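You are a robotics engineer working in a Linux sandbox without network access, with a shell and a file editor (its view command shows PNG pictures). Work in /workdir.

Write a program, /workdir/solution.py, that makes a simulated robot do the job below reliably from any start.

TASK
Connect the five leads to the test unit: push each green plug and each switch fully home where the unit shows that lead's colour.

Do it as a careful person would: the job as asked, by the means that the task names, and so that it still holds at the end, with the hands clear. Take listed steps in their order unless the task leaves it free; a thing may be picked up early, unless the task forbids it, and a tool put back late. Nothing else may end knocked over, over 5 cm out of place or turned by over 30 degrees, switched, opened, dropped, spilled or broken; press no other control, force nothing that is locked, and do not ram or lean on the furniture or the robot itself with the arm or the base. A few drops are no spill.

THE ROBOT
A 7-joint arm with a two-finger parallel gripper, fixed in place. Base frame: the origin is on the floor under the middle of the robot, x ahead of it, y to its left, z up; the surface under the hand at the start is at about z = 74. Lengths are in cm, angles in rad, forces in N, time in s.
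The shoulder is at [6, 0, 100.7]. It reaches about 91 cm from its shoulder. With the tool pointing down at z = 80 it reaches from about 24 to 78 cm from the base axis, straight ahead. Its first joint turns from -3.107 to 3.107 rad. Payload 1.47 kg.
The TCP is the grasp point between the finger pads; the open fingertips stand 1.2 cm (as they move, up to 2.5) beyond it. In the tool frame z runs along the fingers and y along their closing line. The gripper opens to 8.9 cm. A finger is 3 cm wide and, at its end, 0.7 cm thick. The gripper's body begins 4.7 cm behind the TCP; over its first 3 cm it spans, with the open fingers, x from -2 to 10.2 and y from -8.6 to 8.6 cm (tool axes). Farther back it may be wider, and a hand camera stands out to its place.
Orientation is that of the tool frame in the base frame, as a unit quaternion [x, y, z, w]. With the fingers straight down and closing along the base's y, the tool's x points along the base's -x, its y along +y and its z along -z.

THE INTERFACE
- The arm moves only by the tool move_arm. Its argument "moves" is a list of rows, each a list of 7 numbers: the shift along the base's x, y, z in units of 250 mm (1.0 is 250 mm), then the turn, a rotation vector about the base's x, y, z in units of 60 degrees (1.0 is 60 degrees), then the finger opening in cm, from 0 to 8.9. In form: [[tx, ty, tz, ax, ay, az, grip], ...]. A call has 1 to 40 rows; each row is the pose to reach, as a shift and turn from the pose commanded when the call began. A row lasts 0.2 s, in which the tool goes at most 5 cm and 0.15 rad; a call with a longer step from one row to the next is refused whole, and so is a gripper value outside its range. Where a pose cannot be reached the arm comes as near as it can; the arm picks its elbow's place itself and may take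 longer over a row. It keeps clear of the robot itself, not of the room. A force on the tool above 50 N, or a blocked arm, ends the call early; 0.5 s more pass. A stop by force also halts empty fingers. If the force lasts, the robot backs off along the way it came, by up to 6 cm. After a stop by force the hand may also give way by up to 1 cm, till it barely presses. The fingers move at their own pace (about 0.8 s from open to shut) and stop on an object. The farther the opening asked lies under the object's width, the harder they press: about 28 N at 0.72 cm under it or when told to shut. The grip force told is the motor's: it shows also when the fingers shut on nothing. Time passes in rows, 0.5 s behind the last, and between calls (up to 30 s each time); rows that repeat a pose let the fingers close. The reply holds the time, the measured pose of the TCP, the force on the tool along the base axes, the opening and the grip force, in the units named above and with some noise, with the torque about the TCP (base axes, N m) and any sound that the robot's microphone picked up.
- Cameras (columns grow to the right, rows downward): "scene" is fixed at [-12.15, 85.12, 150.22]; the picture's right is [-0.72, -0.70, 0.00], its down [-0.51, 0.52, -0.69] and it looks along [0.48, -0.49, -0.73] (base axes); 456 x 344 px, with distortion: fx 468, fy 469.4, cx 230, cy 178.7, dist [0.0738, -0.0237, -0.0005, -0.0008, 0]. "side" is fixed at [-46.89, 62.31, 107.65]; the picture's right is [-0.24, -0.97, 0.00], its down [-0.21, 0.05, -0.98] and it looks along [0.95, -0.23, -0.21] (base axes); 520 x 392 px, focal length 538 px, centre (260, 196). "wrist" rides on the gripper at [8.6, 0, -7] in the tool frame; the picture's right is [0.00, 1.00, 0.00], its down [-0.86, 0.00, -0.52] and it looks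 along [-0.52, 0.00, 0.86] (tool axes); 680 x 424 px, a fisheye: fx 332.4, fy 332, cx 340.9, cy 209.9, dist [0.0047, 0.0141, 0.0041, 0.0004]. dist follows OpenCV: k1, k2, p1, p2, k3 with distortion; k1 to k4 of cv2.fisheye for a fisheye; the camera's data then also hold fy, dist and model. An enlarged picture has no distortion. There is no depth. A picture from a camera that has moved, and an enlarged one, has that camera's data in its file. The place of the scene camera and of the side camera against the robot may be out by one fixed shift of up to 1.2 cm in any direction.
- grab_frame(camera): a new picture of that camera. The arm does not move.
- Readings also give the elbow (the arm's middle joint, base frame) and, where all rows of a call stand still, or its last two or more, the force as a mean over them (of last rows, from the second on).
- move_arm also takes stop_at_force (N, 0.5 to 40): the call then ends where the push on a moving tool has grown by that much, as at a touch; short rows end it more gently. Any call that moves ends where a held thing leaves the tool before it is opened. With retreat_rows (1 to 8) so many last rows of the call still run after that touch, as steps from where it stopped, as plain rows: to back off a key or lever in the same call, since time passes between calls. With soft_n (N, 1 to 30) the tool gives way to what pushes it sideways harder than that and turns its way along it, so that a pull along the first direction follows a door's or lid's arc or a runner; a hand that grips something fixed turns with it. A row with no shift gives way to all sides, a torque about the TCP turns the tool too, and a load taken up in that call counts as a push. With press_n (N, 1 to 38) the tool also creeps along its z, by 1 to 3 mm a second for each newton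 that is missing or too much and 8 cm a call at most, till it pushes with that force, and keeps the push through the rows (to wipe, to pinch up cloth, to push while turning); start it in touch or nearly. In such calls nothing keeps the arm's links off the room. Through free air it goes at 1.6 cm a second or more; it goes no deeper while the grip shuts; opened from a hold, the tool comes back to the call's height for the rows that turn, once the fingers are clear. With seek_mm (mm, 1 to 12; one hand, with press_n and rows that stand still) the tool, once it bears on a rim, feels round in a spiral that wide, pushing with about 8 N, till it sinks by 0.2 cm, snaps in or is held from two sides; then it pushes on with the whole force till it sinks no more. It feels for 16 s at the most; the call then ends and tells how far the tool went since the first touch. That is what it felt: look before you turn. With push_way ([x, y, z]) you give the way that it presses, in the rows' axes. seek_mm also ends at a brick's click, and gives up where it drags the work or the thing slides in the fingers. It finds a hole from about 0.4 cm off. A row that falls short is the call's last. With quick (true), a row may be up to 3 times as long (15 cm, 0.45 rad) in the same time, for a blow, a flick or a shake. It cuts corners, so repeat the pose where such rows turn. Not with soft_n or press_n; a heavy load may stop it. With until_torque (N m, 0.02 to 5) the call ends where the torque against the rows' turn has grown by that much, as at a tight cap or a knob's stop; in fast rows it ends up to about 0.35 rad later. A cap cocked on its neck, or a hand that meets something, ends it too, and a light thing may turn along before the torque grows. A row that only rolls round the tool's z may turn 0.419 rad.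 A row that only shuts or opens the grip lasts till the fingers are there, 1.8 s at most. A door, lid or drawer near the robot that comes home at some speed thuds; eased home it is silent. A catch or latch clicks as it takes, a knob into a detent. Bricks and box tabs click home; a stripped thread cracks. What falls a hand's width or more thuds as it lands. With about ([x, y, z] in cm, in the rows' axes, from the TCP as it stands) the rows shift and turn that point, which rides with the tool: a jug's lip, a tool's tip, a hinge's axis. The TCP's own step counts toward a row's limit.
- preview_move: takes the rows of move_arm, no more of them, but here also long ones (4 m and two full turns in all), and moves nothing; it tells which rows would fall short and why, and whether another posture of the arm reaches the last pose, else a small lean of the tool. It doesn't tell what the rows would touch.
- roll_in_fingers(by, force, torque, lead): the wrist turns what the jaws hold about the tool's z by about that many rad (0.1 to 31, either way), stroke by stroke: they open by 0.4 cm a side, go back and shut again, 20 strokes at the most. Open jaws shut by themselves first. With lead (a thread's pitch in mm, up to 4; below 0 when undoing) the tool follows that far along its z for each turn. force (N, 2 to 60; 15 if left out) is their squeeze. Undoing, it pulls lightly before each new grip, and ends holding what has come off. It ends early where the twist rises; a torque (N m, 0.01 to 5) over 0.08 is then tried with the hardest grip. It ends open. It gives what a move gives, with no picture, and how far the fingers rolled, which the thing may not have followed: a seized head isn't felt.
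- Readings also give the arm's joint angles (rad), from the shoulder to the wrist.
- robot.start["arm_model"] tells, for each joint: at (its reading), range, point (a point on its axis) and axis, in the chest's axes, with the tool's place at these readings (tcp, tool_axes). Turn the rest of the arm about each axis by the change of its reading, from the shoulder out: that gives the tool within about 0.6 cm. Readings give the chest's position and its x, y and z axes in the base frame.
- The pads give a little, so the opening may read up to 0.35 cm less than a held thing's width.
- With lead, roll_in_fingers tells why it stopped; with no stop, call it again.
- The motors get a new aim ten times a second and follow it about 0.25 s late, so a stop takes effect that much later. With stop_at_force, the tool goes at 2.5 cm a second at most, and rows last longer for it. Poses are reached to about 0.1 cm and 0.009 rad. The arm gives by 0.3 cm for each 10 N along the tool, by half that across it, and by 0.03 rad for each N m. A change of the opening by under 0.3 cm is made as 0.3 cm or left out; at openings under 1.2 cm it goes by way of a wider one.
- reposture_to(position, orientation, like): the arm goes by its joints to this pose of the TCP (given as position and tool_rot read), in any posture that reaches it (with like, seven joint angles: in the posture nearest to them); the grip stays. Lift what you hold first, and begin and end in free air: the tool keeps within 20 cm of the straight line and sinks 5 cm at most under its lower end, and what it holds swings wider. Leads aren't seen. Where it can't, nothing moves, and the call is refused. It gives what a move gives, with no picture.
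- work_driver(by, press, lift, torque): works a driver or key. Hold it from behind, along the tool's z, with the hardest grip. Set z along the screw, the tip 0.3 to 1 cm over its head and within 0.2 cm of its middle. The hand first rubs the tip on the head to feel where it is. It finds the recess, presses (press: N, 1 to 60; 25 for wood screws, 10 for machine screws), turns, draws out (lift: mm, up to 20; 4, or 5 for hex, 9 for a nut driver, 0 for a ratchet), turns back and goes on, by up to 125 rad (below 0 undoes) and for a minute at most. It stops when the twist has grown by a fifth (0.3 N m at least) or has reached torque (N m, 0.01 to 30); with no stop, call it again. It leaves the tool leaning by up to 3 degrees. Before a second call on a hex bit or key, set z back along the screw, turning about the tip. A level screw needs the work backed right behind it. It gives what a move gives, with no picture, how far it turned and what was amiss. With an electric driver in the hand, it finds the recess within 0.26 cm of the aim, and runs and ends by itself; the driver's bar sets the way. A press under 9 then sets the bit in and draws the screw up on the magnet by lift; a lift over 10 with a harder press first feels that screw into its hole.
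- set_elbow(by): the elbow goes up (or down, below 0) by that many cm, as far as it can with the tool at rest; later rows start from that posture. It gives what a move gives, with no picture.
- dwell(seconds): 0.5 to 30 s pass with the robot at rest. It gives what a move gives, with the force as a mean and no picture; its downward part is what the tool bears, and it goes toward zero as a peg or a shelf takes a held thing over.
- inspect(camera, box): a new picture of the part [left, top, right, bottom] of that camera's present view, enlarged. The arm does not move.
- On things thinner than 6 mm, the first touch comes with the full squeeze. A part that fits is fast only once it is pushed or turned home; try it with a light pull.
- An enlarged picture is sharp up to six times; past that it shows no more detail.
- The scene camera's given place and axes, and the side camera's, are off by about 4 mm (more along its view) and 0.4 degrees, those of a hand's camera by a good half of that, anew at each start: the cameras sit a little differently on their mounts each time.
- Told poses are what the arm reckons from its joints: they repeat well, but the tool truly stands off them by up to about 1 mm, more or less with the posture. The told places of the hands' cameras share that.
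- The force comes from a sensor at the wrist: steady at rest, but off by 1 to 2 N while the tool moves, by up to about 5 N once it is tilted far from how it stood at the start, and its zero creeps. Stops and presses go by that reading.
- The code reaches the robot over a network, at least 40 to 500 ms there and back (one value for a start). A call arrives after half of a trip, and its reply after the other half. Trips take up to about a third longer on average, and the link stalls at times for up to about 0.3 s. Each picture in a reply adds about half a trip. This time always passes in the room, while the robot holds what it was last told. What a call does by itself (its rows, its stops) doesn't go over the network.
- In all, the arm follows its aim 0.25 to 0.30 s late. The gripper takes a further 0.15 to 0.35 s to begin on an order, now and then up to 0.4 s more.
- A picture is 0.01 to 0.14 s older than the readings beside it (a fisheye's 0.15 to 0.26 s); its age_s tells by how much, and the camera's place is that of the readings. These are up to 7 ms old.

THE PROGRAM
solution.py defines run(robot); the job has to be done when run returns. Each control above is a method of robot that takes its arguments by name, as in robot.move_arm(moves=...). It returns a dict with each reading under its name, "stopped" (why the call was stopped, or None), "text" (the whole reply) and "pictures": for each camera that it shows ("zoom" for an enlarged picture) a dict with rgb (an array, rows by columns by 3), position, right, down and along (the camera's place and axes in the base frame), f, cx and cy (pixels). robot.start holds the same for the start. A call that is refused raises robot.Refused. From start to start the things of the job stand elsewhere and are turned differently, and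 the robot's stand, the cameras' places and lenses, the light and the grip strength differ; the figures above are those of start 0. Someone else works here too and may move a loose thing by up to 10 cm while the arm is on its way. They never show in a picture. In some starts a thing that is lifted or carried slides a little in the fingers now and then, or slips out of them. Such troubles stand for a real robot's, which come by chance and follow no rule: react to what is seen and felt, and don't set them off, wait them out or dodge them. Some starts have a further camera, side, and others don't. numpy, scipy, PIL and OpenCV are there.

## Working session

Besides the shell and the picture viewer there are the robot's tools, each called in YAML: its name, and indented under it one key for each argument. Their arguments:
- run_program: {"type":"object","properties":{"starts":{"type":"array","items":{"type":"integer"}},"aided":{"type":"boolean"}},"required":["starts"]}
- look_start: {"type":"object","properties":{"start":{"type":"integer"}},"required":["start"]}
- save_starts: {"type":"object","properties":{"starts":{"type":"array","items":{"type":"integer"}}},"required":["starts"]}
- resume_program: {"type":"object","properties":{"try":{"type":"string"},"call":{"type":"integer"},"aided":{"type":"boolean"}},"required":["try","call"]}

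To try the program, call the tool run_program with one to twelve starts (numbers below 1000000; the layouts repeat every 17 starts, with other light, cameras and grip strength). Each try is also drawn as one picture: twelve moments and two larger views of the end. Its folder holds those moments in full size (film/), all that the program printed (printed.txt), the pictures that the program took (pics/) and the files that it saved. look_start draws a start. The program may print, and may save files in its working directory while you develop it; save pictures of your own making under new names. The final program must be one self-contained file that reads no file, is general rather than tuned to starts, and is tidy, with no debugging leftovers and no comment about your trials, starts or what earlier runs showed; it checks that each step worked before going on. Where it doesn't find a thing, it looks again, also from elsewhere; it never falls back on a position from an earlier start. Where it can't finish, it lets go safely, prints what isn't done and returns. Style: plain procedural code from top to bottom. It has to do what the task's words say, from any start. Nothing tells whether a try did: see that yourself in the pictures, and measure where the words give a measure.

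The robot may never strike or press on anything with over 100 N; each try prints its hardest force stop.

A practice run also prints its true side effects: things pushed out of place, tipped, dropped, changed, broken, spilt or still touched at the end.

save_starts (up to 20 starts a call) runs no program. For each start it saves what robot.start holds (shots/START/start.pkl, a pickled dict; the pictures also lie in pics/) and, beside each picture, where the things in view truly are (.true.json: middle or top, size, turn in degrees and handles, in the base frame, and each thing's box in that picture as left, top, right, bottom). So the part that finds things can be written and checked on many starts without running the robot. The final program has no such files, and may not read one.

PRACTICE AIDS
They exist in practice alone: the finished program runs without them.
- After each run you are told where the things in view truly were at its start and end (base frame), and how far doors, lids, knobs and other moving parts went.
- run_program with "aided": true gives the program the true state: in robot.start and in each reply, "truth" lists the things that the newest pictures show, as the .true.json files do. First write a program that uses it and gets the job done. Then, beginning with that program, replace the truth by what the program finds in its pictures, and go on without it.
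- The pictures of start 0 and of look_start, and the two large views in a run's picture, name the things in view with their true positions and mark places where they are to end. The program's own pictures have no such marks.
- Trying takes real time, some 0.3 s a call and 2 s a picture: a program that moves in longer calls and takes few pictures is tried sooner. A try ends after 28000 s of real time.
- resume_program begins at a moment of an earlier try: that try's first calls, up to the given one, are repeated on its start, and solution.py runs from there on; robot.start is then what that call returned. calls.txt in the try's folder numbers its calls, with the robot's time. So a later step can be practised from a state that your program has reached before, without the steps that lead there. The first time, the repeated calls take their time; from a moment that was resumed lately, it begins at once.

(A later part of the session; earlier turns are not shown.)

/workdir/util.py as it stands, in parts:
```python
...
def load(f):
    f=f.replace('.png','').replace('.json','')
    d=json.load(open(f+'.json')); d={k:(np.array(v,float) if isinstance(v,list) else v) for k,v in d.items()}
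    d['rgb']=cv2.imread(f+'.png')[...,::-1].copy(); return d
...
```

View /workdir/tmp/a.png

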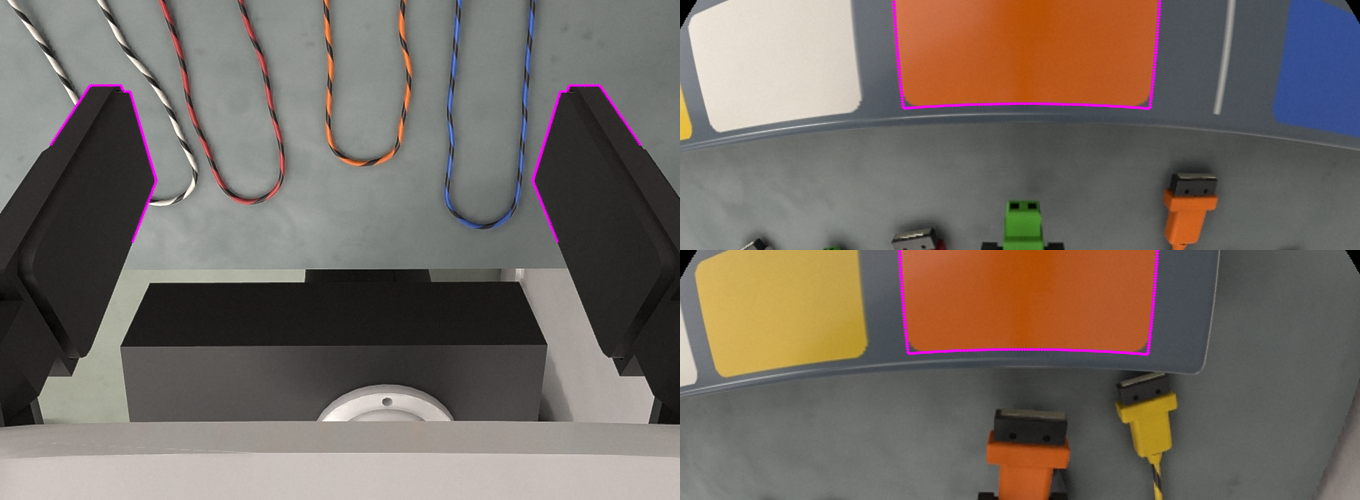

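```bash
cd /workdir && ls && cat lib0.py && cat fitlib.py
```

```text
ba.pkl
ba.py
fing.py
fitlib.py
lib0.py
mont.py
pics
runs
shots
solution.py
start0
tmp
top.py
tri.py
util.py
import numpy as np, cv2, pickle, math
from scipy.spatial.transform import Rotation as Rot
np.set_printoptions(precision=3, suppress=True)

def tool_R(yaw, pitch=0.0):
    R0 = np.array([[-1., 0, 0], [0, 1, 0], [0, 0, -1]])
    return Rot.from_euler('z', yaw).as_matrix() @ Rot.from_euler('y', -pitch).as_matrix() @ R0

class Arm:
    def __init__(s, robot):
        s.r = robot; s.last = robot.start; s.g = s.last['gripper_width'] if s.last['gripper_width'] > 2 else 0.0
    @property
    def p(s): return np.array(s.last['position'], float)
    @property
    def R(s): return Rot.from_quat(s.last['tool_rot']).as_matrix()
    def rows(s, d, w, g, step, hold):
        n = int(max(1, math.ceil(np.linalg.norm(d) / step), math.ceil(np.linalg.norm(w) / 0.13)))
        rows = [list(d * k / n / 25) + list(w * k / n / (math.pi / 3)) + [g] for k in range(1, n + 1)]
        rows += [rows[-1]] * hold
        return [[float(v) for v in r] for r in rows]
    def go(s, p=None, R=None, g=None, step=4.0, hold=1, **kw):
        d = np.zeros(3) if p is None else np.array(p, float) - s.p
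        w = np.zeros(3) if R is None else Rot.from_matrix(R @ s.R.T).as_rotvec()
        s.g = s.g if g is None else g
        s.last = s.r.move_arm(moves=s.rows(d, w, s.g, step, hold), **kw)
        return s.last
    def by(s, d, **kw): return s.go(s.p + d, **kw)
    def say(s, tag):
        r = s.last
        extra = [l for l in r['text'].split('\n') if l.split(':')[0] not in ('time_s','position','tool_rot','wrist_force','torque','gripper_width','grip_force','joint angles','elbow','chest position','chest axes',"joints allow a turn about the tool's z of")]
        print(tag, r['time_s'], r['position'], 'F', r['wrist_force'], 'T', r['torque'], 'w', r['gripper_width'], r['grip_force'], 'j7', r['joint angles'][6], r['stopped'], extra)

def project(pic, P):
    P = np.atleast_2d(np.asarray(P, float)) - pic['position']
    x, y, z = P @ pic['right'], P @ pic['down'], P @ pic['along']
    m = pic.get('model')
    if m == 'fisheye':
        r = np.hypot(x, y) + 1e-12; t = np.arctan2(r, z); k = pic['dist']
        s = t * (1 + k[0]*t**2 + k[1]*t**4 + k[2]*t**6 + k[3]*t**8) / r
        a, b = x * s, y * s
    elif m == 'radial':
        a, b = x / z, y / z; k = pic['dist']; r2 = a*a + b*b
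        s = 1 + k[0]*r2 + k[1]*r2*r2
        a, b = a*s + 2*k[2]*a*b + k[3]*(r2 + 2*a*a), b*s + k[2]*(r2 + 2*b*b) + 2*k[3]*a*b
    else:
        a, b = x / z, y / z
    return np.stack([pic['f'] * a + pic['cx'], pic.get('fy', pic['f']) * b + pic['cy']], -1)

def zoom_at(robot, wrist, P, half):
    u, v = project(wrist, P)[0]
    box = [int(round(c)) for c in (u - half, v - half, u + half, v + half)]
    return robot.inspect(camera='wrist', box=box)
import numpy as np, cv2, math
from scipy.spatial.transform import Rotation as Rot
from lib0 import project

PAINT = {'red': (180, 48, 55), 'orange': (235, 105, 35), 'yellow': (215, 175, 35), 'blue': (42, 85, 180),
         'white': (215, 212, 205), 'green': (90, 175, 50), 'black': (48, 48, 48), 'hole': (20, 20, 20),
         'steel': (72, 70, 80), 'rim': (125, 125, 120), 'table': (105, 112, 112), 'face': (135, 132, 120)}

def features(rgb):
    rgb = np.asarray(rgb, np.float32)
    r, g, b = rgb[..., 0], rgb[..., 1], rgb[..., 2]
    top = np.maximum(np.maximum(r, g), b) + 20
    return np.stack([0.45 * np.log(top / 130), (r - g) / top, ((r + g) / 2 - b) / top], -1)

def prism(paint, a0, a1, outline, taper=1.0, axis=0):
    outline = np.asarray(outline, float); n = len(outline); mid = outline.mean(0)
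    V = np.vstack([np.c_[np.full(n, a0), outline], np.c_[np.full(n, a1), mid + (outline - mid) * taper]])
    V = np.roll(V, axis, 1)
    i = np.arange(n); j = (i + 1) % n
    N = np.vstack([np.cross(V[j] - V[i], V[i + n] - V[i]), np.roll([[1, 0, 0], [1, 0, 0]], axis, 1)])
    on = np.vstack([V[:n], V[0], V[n]])
    N = N / np.linalg.norm(N, axis=1)[:, None] * np.sign(((on - V.mean(0)) * N).sum(1))[:, None]
    return dict(paint=paint, N=N, d=(N * on).sum(1), A=V[np.r_[i, i + n, i]], B=V[np.r_[j, j + n, i + n]])

def oblong(w, h, cut=0.0, at=(0, 0)):
    a, b = w / 2, h / 2
    if cut:
        return np.array([(a, b - cut), (a - cut, b), (cut - a, b), (-a, b - cut), (-a, cut - b), (cut - a, -b), (a - cut, -b), (a, cut - b)]) + at
    return np.array([(a, b), (-a, b), (-a, -b), (a, -b)]) + at

def disc(r, at=(0, 0), n=20):
    t = np.arange(n) * 2 * np.pi / n
    return np.c_[np.cos(t), np.sin(t)] * r + at

def cast(parts, eye, dirs):
    best = np.full(len(dirs), np.inf); who = np.full(len(dirs), -1)
    for k, part in enumerate(parts):
        den = dirs @ part['N'].T
        t = (part['d'] - part['N'] @ eye) / np.where(np.abs(den) < 1e-12, 1e-12, den)
        near = np.where(den < 0, t, -np.inf).max(1); far = np.where(den >= 0, t, np.inf).min(1)
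        hit = (near < far) & (near > 0) & (near < best)
        best[hit] = near[hit]; who[hit] = k
    return who, best

def edge_samples(parts, step):
    P, T = [], []
    for part in parts:
        if part['paint'] is None: continue
        for a, b in zip(part['A'], part['B']):
            L = np.linalg.norm(b - a); n = max(1, int(round(L / step)))
            if L < 0.02: continue
            P.append(a + np.outer((np.arange(n) + 0.5) / n, b - a)); T.append(np.tile((b - a) / L, (n, 1)))
    return np.vstack(P), np.vstack(T)

def visible_edges(parts, eye, P, T, back='table'):
    D = P - eye
    S = np.cross(D, T); S /= np.linalg.norm(S, axis=1)[:, None] + 1e-9
    wa, ta = cast(parts, eye, D + 0.002 * S); wb, tb = cast(parts, eye, D - 0.002 * S)
    paints = [p['paint'] for p in parts] + [back]
    F = np.array([features(PAINT[p]) if p else [np.nan] * 3 for p in paints])
    step = F[wa] - F[wb]
    size = np.nan_to_num(np.linalg.norm(step, axis=1))
    L = np.linalg.norm(D, axis=1)
    ok = (size > 0.08) & (np.abs(np.minimum(ta, tb) - 1) * L < 0.03)
    return ok, S, step / np.maximum(size, 1e-6)[:, None], size

def measure(pic, P, T, S, want, reach):
    uv = project(pic, P)
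    t = project(pic, P + 0.01 * T) - uv; t /= np.linalg.norm(t, axis=1)[:, None] + 1e-12
    n = np.c_[-t[:, 1], t[:, 0]]
    n *= np.sign(((project(pic, P + 0.01 * S) - uv) * n).sum(1))[:, None]
    s = np.arange(-reach - 2, reach + 2.1, 1.0)
    g = (uv[:, None] + s[None, :, None] * n[:, None]).astype(np.float32)
    prof = cv2.remap(pic['feat'], g[..., 0], g[..., 1], cv2.INTER_LINEAR, borderMode=cv2.BORDER_REPLICATE)
    d = np.einsum('nsk,nk->ns', prof[:, 2:] - prof[:, :-2], want); s = s[1:-1]
    k = 1 + np.argmax((d * (1 - 0.6 * (s / (reach + 1)) ** 2))[:, 1:-1], 1); i = np.arange(len(P))
    a, b, c = d[i, k - 1], d[i, k], d[i, k + 1]
    off = s[k] + np.clip(0.5 * (c - a) / np.maximum(2 * b - a - c, 1e-6), -0.7, 0.7)
    h, w = pic['feat'].shape[:2]
    inside = (uv[:, 0] > 3) & (uv[:, 0] < w - 4) & (uv[:, 1] > 3) & (uv[:, 1] < h - 4)
    return uv + off[:, None] * n, n, np.where(inside, b, np.nan)

def prep(pic):
    pic = dict(pic); pic['feat'] = cv2.GaussianBlur(features(pic['rgb']), (0, 0), 1.0); return pic

def best_shift(pic, P, T, S, want, reach):
    uv = project(pic, P)
    t = project(pic, P + 0.01 * T) - uv; t /= np.linalg.norm(t, axis=1)[:, None] + 1e-12
    n = np.c_[-t[:, 1], t[:, 0]]
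    n *= np.sign(((project(pic, P + 0.01 * S) - uv) * n).sum(1))[:, None]
    s = np.arange(-1.5 * reach - 4, 1.5 * reach + 4.1, 1.0)
    g = (uv[:, None] + s[None, :, None] * n[:, None]).astype(np.float32)
    prof = cv2.remap(pic['feat'], g[..., 0], g[..., 1], cv2.INTER_LINEAR, borderMode=cv2.BORDER_REPLICATE)
    d = np.einsum('nsk,nk->ns', prof[:, 6:] - prof[:, :-6], want); s = s[3:-3]
    q = np.arange(-reach, reach + 1, 2.0); Q = np.stack(np.meshgrid(q, q), -1).reshape(-1, 2)
    k = np.clip(np.round(n @ Q.T - s[0]).astype(int), 0, len(s) - 1)
    return Q[np.argmax(np.take_along_axis(np.clip(d, 0, 0.3), k, 1).sum(0))]
```

```bash
cd /workdir && cat ba.py && cat top.py && cat util.py && cat mont.py && cat solution.py | sed -n '60,200p'
```

```text
import pickle, sys
from fitlib import *
from util import *
from scipy.optimize import least_squares
np.set_printoptions(precision=3, suppress=True, linewidth=150)
D0 = dict(pn_w=1.0, pn_h=0.85, pn_l=0.76, pb_w=1.2, pb_h=1.4, pb_l=1.06, neck_r=0.38, sl0=2.62, sl1=5.42, sl_r=0.7, boot_l=0.65, boot_r0=0.38, boot_r1=0.27, scr_x=1.27, scr_y=0.26, scr_r=0.13, ring_r=0.18,
          sn_w=2.0, sn_h=0.65, sn_l=0.8, sf_w=2.4, sf_h=0.9, sf_l=0.6, sb_w=1.6, sb_h=1.0, sb_1=3.28, sboot_l=0.7, dot_x=0.55, dot_y=0.48, dot_r=0.1,
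          g_w=1.27, g_h=1.06, g_t=0.06, gb_w=2.0, gb_h=1.8, k_w=2.32, k_h=0.94, k_t=0.06, kb_w=3.2, kb_h=1.75, blk=0.5, pat_w=4.14, pat_lo=2.13, pat_hi=2.12)
def plug(D, c):
    b0 = -D['pn_l']; b1 = b0 - D['pb_l']; top = D['pb_h'] / 2
    parts = [prism('green', b0, 0, oblong(D['pn_w'], D['pn_h'])), prism('green', b1, b0, oblong(D['pb_w'], D['pb_h'], 0.04)),
             prism(c, -D['sl0'], b1, disc(D['neck_r'])), prism('steel', -D['sl1'], -D['sl0'], disc(D['sl_r'], n=28)),
             prism(c, -D['sl1'], -D['sl1'] - D['boot_l'], disc(D['boot_r0']), D['boot_r1'] / D['boot_r0']), prism(None, -9, -D['sl1'] - D['boot_l'], disc(0.22, n=8))]
    for s in (-1, 1):
        at = (-D['scr_x'], s * D['scr_y'])
        parts += [prism('hole', top, top + 0.003, disc(D['ring_r'], at, 12), axis=2), prism('white', top, top + 0.006, disc(D['scr_r'], at, 12), axis=2)]
    return parts
def switch(D, c):
    b0 = -D['sn_l']; b1 = b0 - D['sf_l']; top = D['sn_h'] / 2
    parts = [prism('black', b0, 0, oblong(D['sn_w'], D['sn_h'])), prism(c, b1, b0, oblong(D['sf_w'], D['sf_h'], 0.05)),
             prism(c, -D['sb_1'], b1, oblong(D['sb_w'], D['sb_h'], 0.12)),
             prism(c, -D['sb_1'], -D['sb_1'] - D['sboot_l'], disc(D['boot_r0']), D['boot_r1'] / D['boot_r0']), prism(None, -7, -D['sb_1'] - D['sboot_l'], disc(0.22, n=8))]
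    for s in (-1, 1):
        parts += [prism('hole', top, top + 0.003, disc(D['dot_r'], (-D['dot_x'], s * D['dot_y']), 12), axis=2)]
    return parts
def socket(D, kind, c):
    k = 'g' if kind == 'plug' else 'k'
    w, h, t = D[k + '_w'], D[k + '_h'], D[k + '_t']
    return [prism('green' if kind == 'plug' else 'black', 0, D['blk'], oblong(D[k + 'b_w'], D[k + 'b_h'])), prism('rim', -0.003, 0, oblong(w, h)), prism('hole', -0.006, 0, oblong(w - 2 * t, h - 2 * t)),
            prism(c, D['blk'], D['blk'] + 0.003, oblong(D['pat_w'], D['pat_lo'] + D['pat_hi'], at=(0, (D['pat_hi'] - D['pat_lo']) / 2))),
            prism('hole', D['blk'] + 0.003, D['blk'] + 0.006, oblong(D['pat_w'] + 0.1, D['pat_lo'] + D['pat_hi'] + 0.1, at=(0, (D['pat_hi'] - D['pat_lo']) / 2)))]
def mounted(pic, m):
    p = dict(pic); B = np.array([pic['right'], pic['down'], pic['along']]).T
    p['position'] = pic['position'] + B @ m[:3]
    B = B @ Rot.from_rotvec(m[3:6]).as_matrix()
    p['right'], p['down'], p['along'] = B.T
    return p
def topo(parts, step, counts=None):
    P, T, C = [], [], []; k = 0
    for part in parts:
        if part['paint'] is None: continue
        L = np.linalg.norm(part['B'] - part['A'], axis=1)
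        n = np.where(L < 0.02, 0, np.maximum(1, np.round(L / step))).astype(int) if counts is None else counts[k]
        k += 1; C.append(n)
        idx = np.repeat(np.arange(len(n)), n); fr = np.concatenate([(np.arange(m) + 0.5) / max(m, 1) for m in n])
        d = (part['B'] - part['A'])[idx]
        P.append(part['A'][idx] + fr[:, None] * d); T.append(d / np.linalg.norm(d, axis=1)[:, None])
    return np.vstack(P), np.vstack(T), C
if __name__ == '__main__':
    out = pickle.load(open('runs/006_start3/out.pkl', 'rb'))
    views = []
    names = ['red', 'blue', 'yellow', 'white', 'orange', 'blue', 'red', 'white', 'yellow', 'orange']
    U = [23.5, 18.5, 13.5, 8.5, 3.5, -3.5, -8.5, -13.5, -18.5, -23.5]
    for i, (tag, last, r) in enumerate(out):
        if tag == 'sock': views.append((prep(r['pictures']['zoom']), ('sock', 'plug' if i < 5 else 'switch', names[i], U[i])))
        if tag in ('plug', 'switch'): views.append((prep(r['pictures']['zoom']), (tag,)))
    R3 = 'runs/003_start3/pics/'
    for n, i in [('005', 4), ('010', 4), ('007', 5), ('011', 5)]: views.append((prep(load(R3 + n + '_zoom')), ('sock', 'plug' if i < 5 else 'switch', names[i], U[i])))
    for n, t in [('017', 'plug'), ('025', 'plug'), ('018', 'switch'), ('026', 'switch')]: views.append((prep(load(R3 + n + '_zoom')), (t,)))
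    keys = list(D0)
    x0 = np.r_[[0.1, 0, 0.65, 0, 0, 0], [61.06, 4.03, 78.0, 0], [57.55, 5.05, 74.7, 0.017, 0], [57.7, 0.03, 74.5, 0.017], [D0[k] for k in keys], np.zeros(3 * len(views))]
    sig = np.r_[[0.5, 0.5, 0.8, 0.006, 0.006, 0.006], [0.3, 0.3, 0.02, 0.003], [0.1, 0.04, 0.005, 0.02, 0.002], [0.1, 0.04, 0.02, 0.02], [0.003 if k in ('sl_r', 'pb_h') else 0.1 for k in keys], np.full(3 * len(views), 0.05)]
    def setup(x, vi):
        pic, w = views[vi]; D = dict(zip(keys, x[19:19 + len(keys)]))
        p = mounted(pic, x[:6]); p['position'] = p['position'] + x[19 + len(keys) + 3 * vi:][:3]
        if w[0] == 'sock':
            R = Rot.from_euler('z', x[9]).as_matrix(); return p, socket(D, w[1], w[2]), R, x[6:9] + R @ [0, w[3], 0]
        if w[0] == 'plug': return p, plug(D, 'orange'), Rot.from_euler('ZX', x[13:15]).as_matrix(), x[10:13]
        return p, switch(D, 'orange'), Rot.from_euler('z', x[18]).as_matrix(), x[15:18]
    x = x0.copy(); nb = 19 + len(keys)
    for reach in (50, 50, 40, 10, 10, 8, 8, 6, 6, 4, 4, 4, 3, 3):
        H = np.diag(1 / sig ** 2); g = (x0 - x) / sig ** 2; allr = []
        for vi in range(len(views)):
            p, parts, R, t = setup(x, vi); P, T, C = topo(parts, 0.08)
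            ok, S, want, size = visible_edges(parts, R.T @ (p['position'] - t), P, T, 'face' if views[vi][1][0] == 'sock' else 'table')
            q, n, st = measure(p, P[ok] @ R.T + t, T[ok] @ R.T, S[ok] @ R.T, want[ok], reach)
            if reach > 30: q = project(p, P[ok] @ R.T + t) + best_shift(p, P[ok] @ R.T + t, T[ok] @ R.T, S[ok] @ R.T, want[ok], reach)
            def res(x):
                p, parts, R, t = setup(x, vi); P = topo(parts, 0, C)[0][ok]
                return ((q - project(p, P @ R.T + t)) * n).sum(1)
            r = res(x); w = np.nan_to_num(np.clip(st / size[ok] / 0.2, 0, 1)) / (1 + (r / (reach / 3)) ** 2) ** 2
            kind = views[vi][1][0]
            idx = [i for i in range(19)] + [19 + i for i, k in enumerate(keys) if (kind == 'sock') == (i >= keys.index('g_w')) and reach < 20] + [nb + 3 * vi + k for k in range(3)]
            J = np.zeros((len(r), len(x)))
            for i in idx:
                e = np.zeros(len(x)); e[i] = 1e-4; J[:, i] = (r - res(x + e)) / 1e-4
            H += J.T @ (J * w[:, None]) / 4; g += J.T @ (w * r) / 4; allr.append(np.sqrt((w * r * r).sum() / (w.sum() + 1e-9)))
        x = x + np.linalg.solve(H, g); print(reach, np.mean(allr), x[:19], flush=True)
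    print({k: round(float(v), 3) for k, v in zip(keys, x[19:])}); print(x[nb:].reshape(-1, 3).std(0), np.array(allr))
    pickle.dump((x[:19], dict(zip(keys, x[19:]))), open('ba.pkl', 'wb'))
    ims = []
    for vi in [4, 5, 10, 11, 22, 23, 25, 27, 28, 29, 30, 31]:
        p, parts, R, t = setup(x, vi); P, T, C = topo(parts, 0.05)
        ok = visible_edges(parts, R.T @ (p['position'] - t), P, T, 'face' if views[vi][1][0] == 'sock' else 'table')[0]
        im = p['rgb'].copy()
        for u, v in project(p, P[ok] @ R.T + t): cv2.circle(im, (int(u * 8), int(v * 8)), 10, (255, 0, 255), -1, cv2.LINE_AA, 3)
        ims.append(cv2.resize(im, (450, 450), interpolation=cv2.INTER_AREA))
    save('tmp/a.png', np.vstack([np.hstack(ims[i:i + 4]) for i in (0, 4, 8)]))
from ba import *
x,D=pickle.load(open('ba.pkl','rb')); m=x[:6]
out=pickle.load(open('runs/007_start3/out.pkl','rb'))
def tool_of(pic):
    # nominal mount
    M=np.array([[0,1,0],[-0.8563,0,-0.5165],[-0.5165,0,0.8563]])
    R=np.array([pic['right'],pic['down'],pic['along']]).T@M
    return R,pic['position']-R@[8.59,0.07,-7.0]
def fingers(q,w):
    hx,tip,out_,pad,padx,padtip=q
    P=[]
    for s in (-1,1):
        P.append(prism('black',tip-2.5,tip,oblong(2*hx,out_-pad,at=(0,s*(w/2+(out_+pad)/2))),axis=2))
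        P.append(prism('black',tip-2.5,padtip,oblong(2*padx,pad,at=(0,s*(w/2+pad/2))),axis=2))
    return P
def solve(views,model,x0,sig,back,keep=None):
    x=np.array(x0,float)
    for reach in (14,14,8,8,5,5,3,3):
        H=np.diag(1/sig**2);g=(x0-x)/sig**2
        for v in views:
            p,parts,R,t=model(x,v);P,T,C=topo(parts,0.05)
            ok,S,want,size=visible_edges(parts,R.T@(p['position']-t),P,T,back)
            if keep: ok&=keep(P,x)
            rr=reach if p['f']>400 else max(2,reach//3)
            q,n,st=measure(p,P[ok]@R.T+t,T[ok]@R.T,S[ok]@R.T,want[ok],rr)
            def res(x):
                p,parts,R,t=model(x,v);return ((q-project(p,topo(parts,0,C)[0][ok]@R.T+t))*n).sum(1)
            r=res(x);w=np.nan_to_num(np.clip(st/size[ok]/0.2,0,1))/(1+(r/(rr/3))**2)**2
            J=np.stack([(r-res(x+1e-4*e))/1e-4 for e in np.eye(len(x))],1)
            H+=J.T@(J*w[:,None])/4;g+=J.T@(w*r)/4
        x=x+np.linalg.solve(H,g)
    print(x,np.sqrt((w*r*r).sum()/w.sum()))
    return x
pics=[list(r['pictures'].values())[0] for t,l,r in out]
print([t for t,l,r in out])
def fm(x,pic):
    R,t=tool_of(pic); return prep2[id(pic)],fingers(x[:6],8.88),R,t+R@[x[6],x[7],0]
prep2={id(p):prep(mounted(p,m)) for p in pics}
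x0=np.array([1.5,1.17,0.72,0.2,1.45,0.97,0,0]);sig=np.array([.1,.1,.1,.05,.1,.1,.01,.05])
for v in (pics[1],pics[0],pics[-1]): xf=solve([v],fm,x0,sig,'table',lambda P,x:P[:,2]>x[1]-1.6)
xf=solve([pics[1]],fm,x0,sig,'table',lambda P,x:P[:,2]>x[1]-1.6)
p,parts,R,t=fm(xf,pics[1]);P,T,C=topo(parts,0.05);ok=visible_edges(parts,R.T@(p['position']-t),P,T)[0]&(P[:,2]>xf[1]-1.6)
im=p['rgb'].copy()
for u,v in project(p,P[ok]@R.T+t): cv2.circle(im,(int(u*8),int(v*8)),6,(255,0,255),-1,cv2.LINE_AA,3)
PAINT['top']=(88,98,112)
def tm(x,v):
    pic,y,c=v
    return prep2[id(pic)],[prism(c,x[1],x[1]+x[2],oblong(x[3],0.002))],np.eye(3),np.array([61.05,y+x[4],x[0]])
x0=np.array([81,1.0,2.8,4.14,0]);sig=np.array([.3,.3,.3,.2,.2])
k=lambda P,x:np.ones(len(P),bool)
ims=[im]
for vs in ([(pics[4],7.56,'orange'),(pics[6],7.56,'orange'),(pics[3],7.56,'orange'),(pics[3],12.56,'white')],[(pics[9],-19.44,'orange'),(pics[11],-19.44,'orange'),(pics[8],-19.44,'orange'),(pics[8],-14.44,'yellow')]):
    xt=solve(vs,tm,x0,sig,'top')
    p,parts,R,t=tm(xt,vs[2]);P,T,C=topo(parts,0.05);im=p['rgb'].copy()
    for u,v in project(p,P@R.T+t): cv2.circle(im,(int(u*8),int(v*8)),6,(255,0,255),-1,cv2.LINE_AA,3)
    ims.append(im[:250])
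save('tmp/a.png',np.hstack([ims[0][150:650],np.vstack(ims[1:])]))
import json,numpy as np,cv2,glob,pickle
from lib0 import project
def load(f):
    f=f.replace('.png','').replace('.json','')
    d=json.load(open(f+'.json')); d={k:(np.array(v,float) if isinstance(v,list) else v) for k,v in d.items()}
    d['rgb']=cv2.imread(f+'.png')[...,::-1].copy(); return d
def rect(pic,O,A,B,a,b,res):
    aa=np.arange(a[0],a[1],res);bb=np.arange(b[0],b[1],res)
    P=np.array(O)+aa[None,:,None]*np.array(A)+bb[:,None,None]*np.array(B)
    uv=project(pic,P.reshape(-1,3)).reshape(len(bb),len(aa),2).astype(np.float32)
    return cv2.remap(pic['rgb'],uv[...,0],uv[...,1],cv2.INTER_CUBIC)
def grid(im,a,b,res,step=1):
    im=im.copy()
    for x in np.arange(np.ceil(a[0]),a[1],step):
        u=int(round((x-a[0])/res)); cv2.line(im,(u,0),(u,14 if x%5==0 else 6),(0,255,255),1)
        if x%5==0: cv2.putText(im,'%g'%x,(u+2,22),0,0.4,(0,255,255),1)
    for x in np.arange(np.ceil(b[0]),b[1],step):
        u=int(round((x-b[0])/res)); cv2.line(im,(0,u),(8,u),(0,255,255),1);cv2.putText(im,'%g'%x,(10,u+4),0,0.35,(0,255,255),1)
    return im
def save(f,im): cv2.imwrite(f,im[...,::-1])
import sys,cv2,numpy as np,glob
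# usage: mont.py out cols size files...
out,cols,size=sys.argv[1],int(sys.argv[2]),int(sys.argv[3])
fs=sys.argv[4:]
ims=[]
for f in fs:
    im=cv2.imread(f); s=size/max(im.shape[:2]); im=cv2.resize(im,None,fx=s,fy=s,interpolation=cv2.INTER_AREA)
    cv2.putText(im,f.split('/')[-1][:-4],(4,14),0,0.5,(0,255,255),1); ims.append(im)
H=max(i.shape[0] for i in ims);W=max(i.shape[1] for i in ims)
ims=[cv2.copyMakeBorder(i,0,H-i.shape[0],0,W-i.shape[1],0) for i in ims]
while len(ims)%cols: ims.append(ims[0]*0)
cv2.imwrite(out,np.vstack([np.hstack(ims[i:i+cols]) for i in range(0,len(ims),cols)]))
    out = []
    def zoom(tag, box):
        r = robot.inspect(camera='wrist', box=box); out.append((tag, a.last, r))
        print(tag, [(t['name'], t['centre'], t.get('yaw'), t.get('tilt'), t.get('foot_top_z')) for t in r['truth'] if t['name'] in ('orange lead switch', 'orange lead plug')])
    def full(tag):
        r = robot.grab_frame(camera='wrist'); out.append((tag, a.last, r))
    def go2(p, R, **k):
        a.go(p, R, **k); a.go(p, R, hold=2)
    a.last = robot.reposture_to(position=[47, 4, 97], orientation=list(Rot.from_matrix(tool_R(0, 0.3)).as_quat()), like=[0.1, 0, 0, 1.8, 0, 1.3, 0]); a.say('rep'); print(a.last['joint angles'])
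    go2([47, 4, 97], tool_R(0, 0.3)); full('over'); zoom('fing', [160, 200, 520, 420])
    go2([54, -4, 82], tool_R(0))
    go2([54, -4, 78], tool_R(0))
    a.by([0, 0, -2.6], step=0.1, stop_at_force=2); a.say('camtouch')
    a.by([0, 0, 6])
    for name, c, y, back, zoff in [('plug', [54.4, 5.0], 7.56, 0.0, 0), ('switch', [55.6, 0.0], -19.44, 1.2, 0.2)]:
        h = math.radians(1.5); d = np.array([math.cos(h), math.sin(h)])
        p = np.array(c) - back * d
        go2([*(p - 5 * d), 83], tool_R(h, 0.3), g=3.0); zoom('close', [230, 10, 450, 230])
        a.go([*p, 82], tool_R(h), g=3.0); go2([*p, 76.65], tool_R(h), step=2); a.say('down')
        a.go(g=0.0, hold=4); a.say('grip')
        a.go([*p, 82.0], step=1); a.say('lift')
        go2([55.0, y, 79.95 + zoff], tool_R(0), step=2)
        full('before')
        zoom('before', [170, 0, 510, 340])
        zoom('before', [261, 140, 421, 300])
        a.by([4.5, 0, 0], step=0.3, stop_at_force=3); a.last['text'] = ''; a.say('touch')
        a.go(hold=3, press_n=30, push_way=[1, 0, 0], seek_mm=3); a.say('seek')
        a.go(g=3.0, hold=4); a.say('open')
        a.by([0, 0, 4])
        go2([52.5, y, 84], tool_R(0, 0.3))
        zoom('after', [230, 0, 450, 220])
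    go2([47, 4, 97], tool_R(0, 0.3), g=8.9); full('over')
    pickle.dump(out, open('out.pkl', 'wb'))
```

View /workdir/start0/pics/000_scene.png

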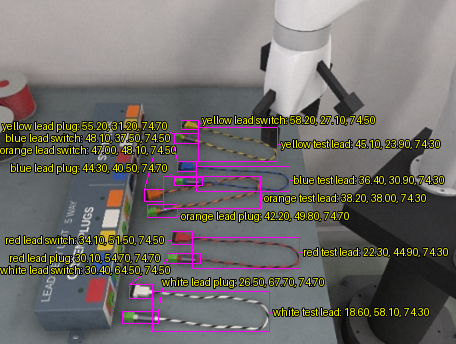

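```bash
cd /workdir && ls shots/0 shots/0/pics && python3 mont.py tmp/a.png 4 456 $(for i in 0 1 2 3 4 5 6 7 8 9 10 11 12 13 14 15; do ls shots/$i/pics/*scene.png; done) && python3 mont.py tmp/b.png 4 456 $(for i in 0 1 2 3 4 5 6 7 8 9 10 11 12 13 14 15; do ls shots/$i/pics/*wrist.png; done) && python3 - <<'E'
import pickle,numpy as np
for i in range(17):
    s=pickle.load(open(f'shots/{i}/start.pkl','rb'))
    print(i,s['position'],s['tool_rot'],s['joint angles'],s['chest position'] if 'chest position' in s else None,list(s['pictures']))
E
```

```text
shots/0:
pics
start.pkl

shots/0/pics:
000_scene.json
000_scene.png
000_scene.true.json
000_side.json
000_side.png
000_side.true.json
000_wrist.json
000_wrist.png
000_wrist.true.json
0 [21.64, 36.93, 102.08] [0.005, 1.0, -0.001, -0.003] [1.187, -0.257, -0.017, 2.152, 0.0, 1.25, -1.962] [-0.01, 0.01, 100.7] ['scene', 'wrist', 'side']
1 [44.08, -14.02, 103.48] [0.001, 1.0, 0.001, 0.0] [-0.785, -0.267, 0.382, 2.101, 0.105, 1.292, 2.698] [0.01, 0.01, 100.7] ['scene', 'wrist', 'side']
2 [44.46, 29.54, 104.71] [0.0, 1.0, 0.0, 0.0] [0.613, 0.019, 0.042, 1.789, -0.002, 1.333, -2.485] [-0.0, 0.0, 100.68] ['scene', 'wrist', 'side']
3 [43.75, 10.4, 103.3] [0.0, 1.0, 0.0, 0.0] [1.562, -0.668, -0.99, 2.119, -0.55, 1.452, -2.381] [0.01, 0.01, 100.71] ['scene', 'wrist', 'side']
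4 [45.36, 21.87, 101.8] [0.0, 1.0, 0.0, 0.0] [0.564, -0.093, -0.054, 1.997, -0.005, 1.237, -2.628] [-0.0, -0.01, 100.71] ['scene', 'wrist', 'side']
5 [38.49, 25.92, 108.58] [0.0, 1.0, 0.0, 0.0] [0.703, -0.213, -0.024, 1.925, -0.005, 1.429, -2.463] [0.01, 0.0, 100.69] ['scene', 'wrist', 'side']
6 [44.95, -10.91, 105.83] [0.0, 1.0, 0.0, 0.0] [-0.747, -0.279, 0.41, 2.042, 0.113, 1.358, 2.766] [-0.0, 0.02, 100.71] ['scene', 'wrist', 'side']
7 [31.12, -28.28, 100.76] [0.0, 1.0, -0.001, 0.0] [-0.848, -0.333, 0.003, 2.26, 0.002, 1.213, 2.297] [0.0, -0.01, 100.71] ['scene', 'wrist', 'side']
8 [37.22, 12.22, 111.37] [0.0, 1.0, 0.001, 0.001] [1.21, -0.6, -0.572, 2.054, -0.311, 1.606, -2.433] [-0.01, 0.0, 100.69] ['scene', 'wrist', 'side']
9 [33.18, 16.12, 107.87] [-0.001, 1.0, 0.0, 0.0] [0.932, -0.581, -0.286, 2.224, -0.157, 1.482, -2.438] [-0.0, -0.02, 100.69] ['scene', 'wrist', 'side']
10 [27.38, 33.2, 102.05] [0.0, 1.0, 0.0, 0.0] [0.967, -0.279, 0.028, 2.175, 0.009, 1.246, -2.15] [-0.01, 0.0, 100.69] ['scene', 'wrist', 'side']
11 [43.56, -19.66, 106.18] [-0.001, 1.0, 0.0, 0.0] [-0.661, -0.19, 0.161, 1.97, 0.031, 1.36, 2.632] [0.01, 0.01, 100.7] ['scene', 'wrist', 'side']
12 [44.8, 6.97, 106.35] [0.001, 1.0, 0.0, 0.0] [1.51, -0.667, -0.976, 2.026, -0.538, 1.536, -2.471] [-0.01, 0.01, 100.71] ['scene', 'wrist', 'side']
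13 [36.83, 28.03, 110.72] [-0.001, 1.0, 0.001, 0.0] [0.698, -0.201, 0.035, 1.854, 0.007, 1.489, -2.412] [0.02, -0.01, 100.69] ['scene', 'wrist', 'side']
14 [18.79, 35.23, 106.4] [0.0, 1.0, -0.001, 0.0] [1.194, -0.353, 0.023, 2.115, 0.007, 1.381, -1.927] [0.01, -0.01, 100.68] ['scene', 'wrist', 'side']
15 [42.5, 32.37, 105.97] [0.0, 1.0, 0.0, 0.0] [0.689, 0.028, 0.037, 1.742, 0.0, 1.372, -2.416] [-0.01, -0.01, 100.71] ['scene', 'wrist', 'side']
16 [41.89, 2.31, 107.33] [0.0, 1.0, 0.0, -0.001] [1.375, -0.805, -0.871, 2.087, -0.583, 1.632, -2.496] [0.01, -0.01, 100.71] ['scene', 'wrist', 'side']
```

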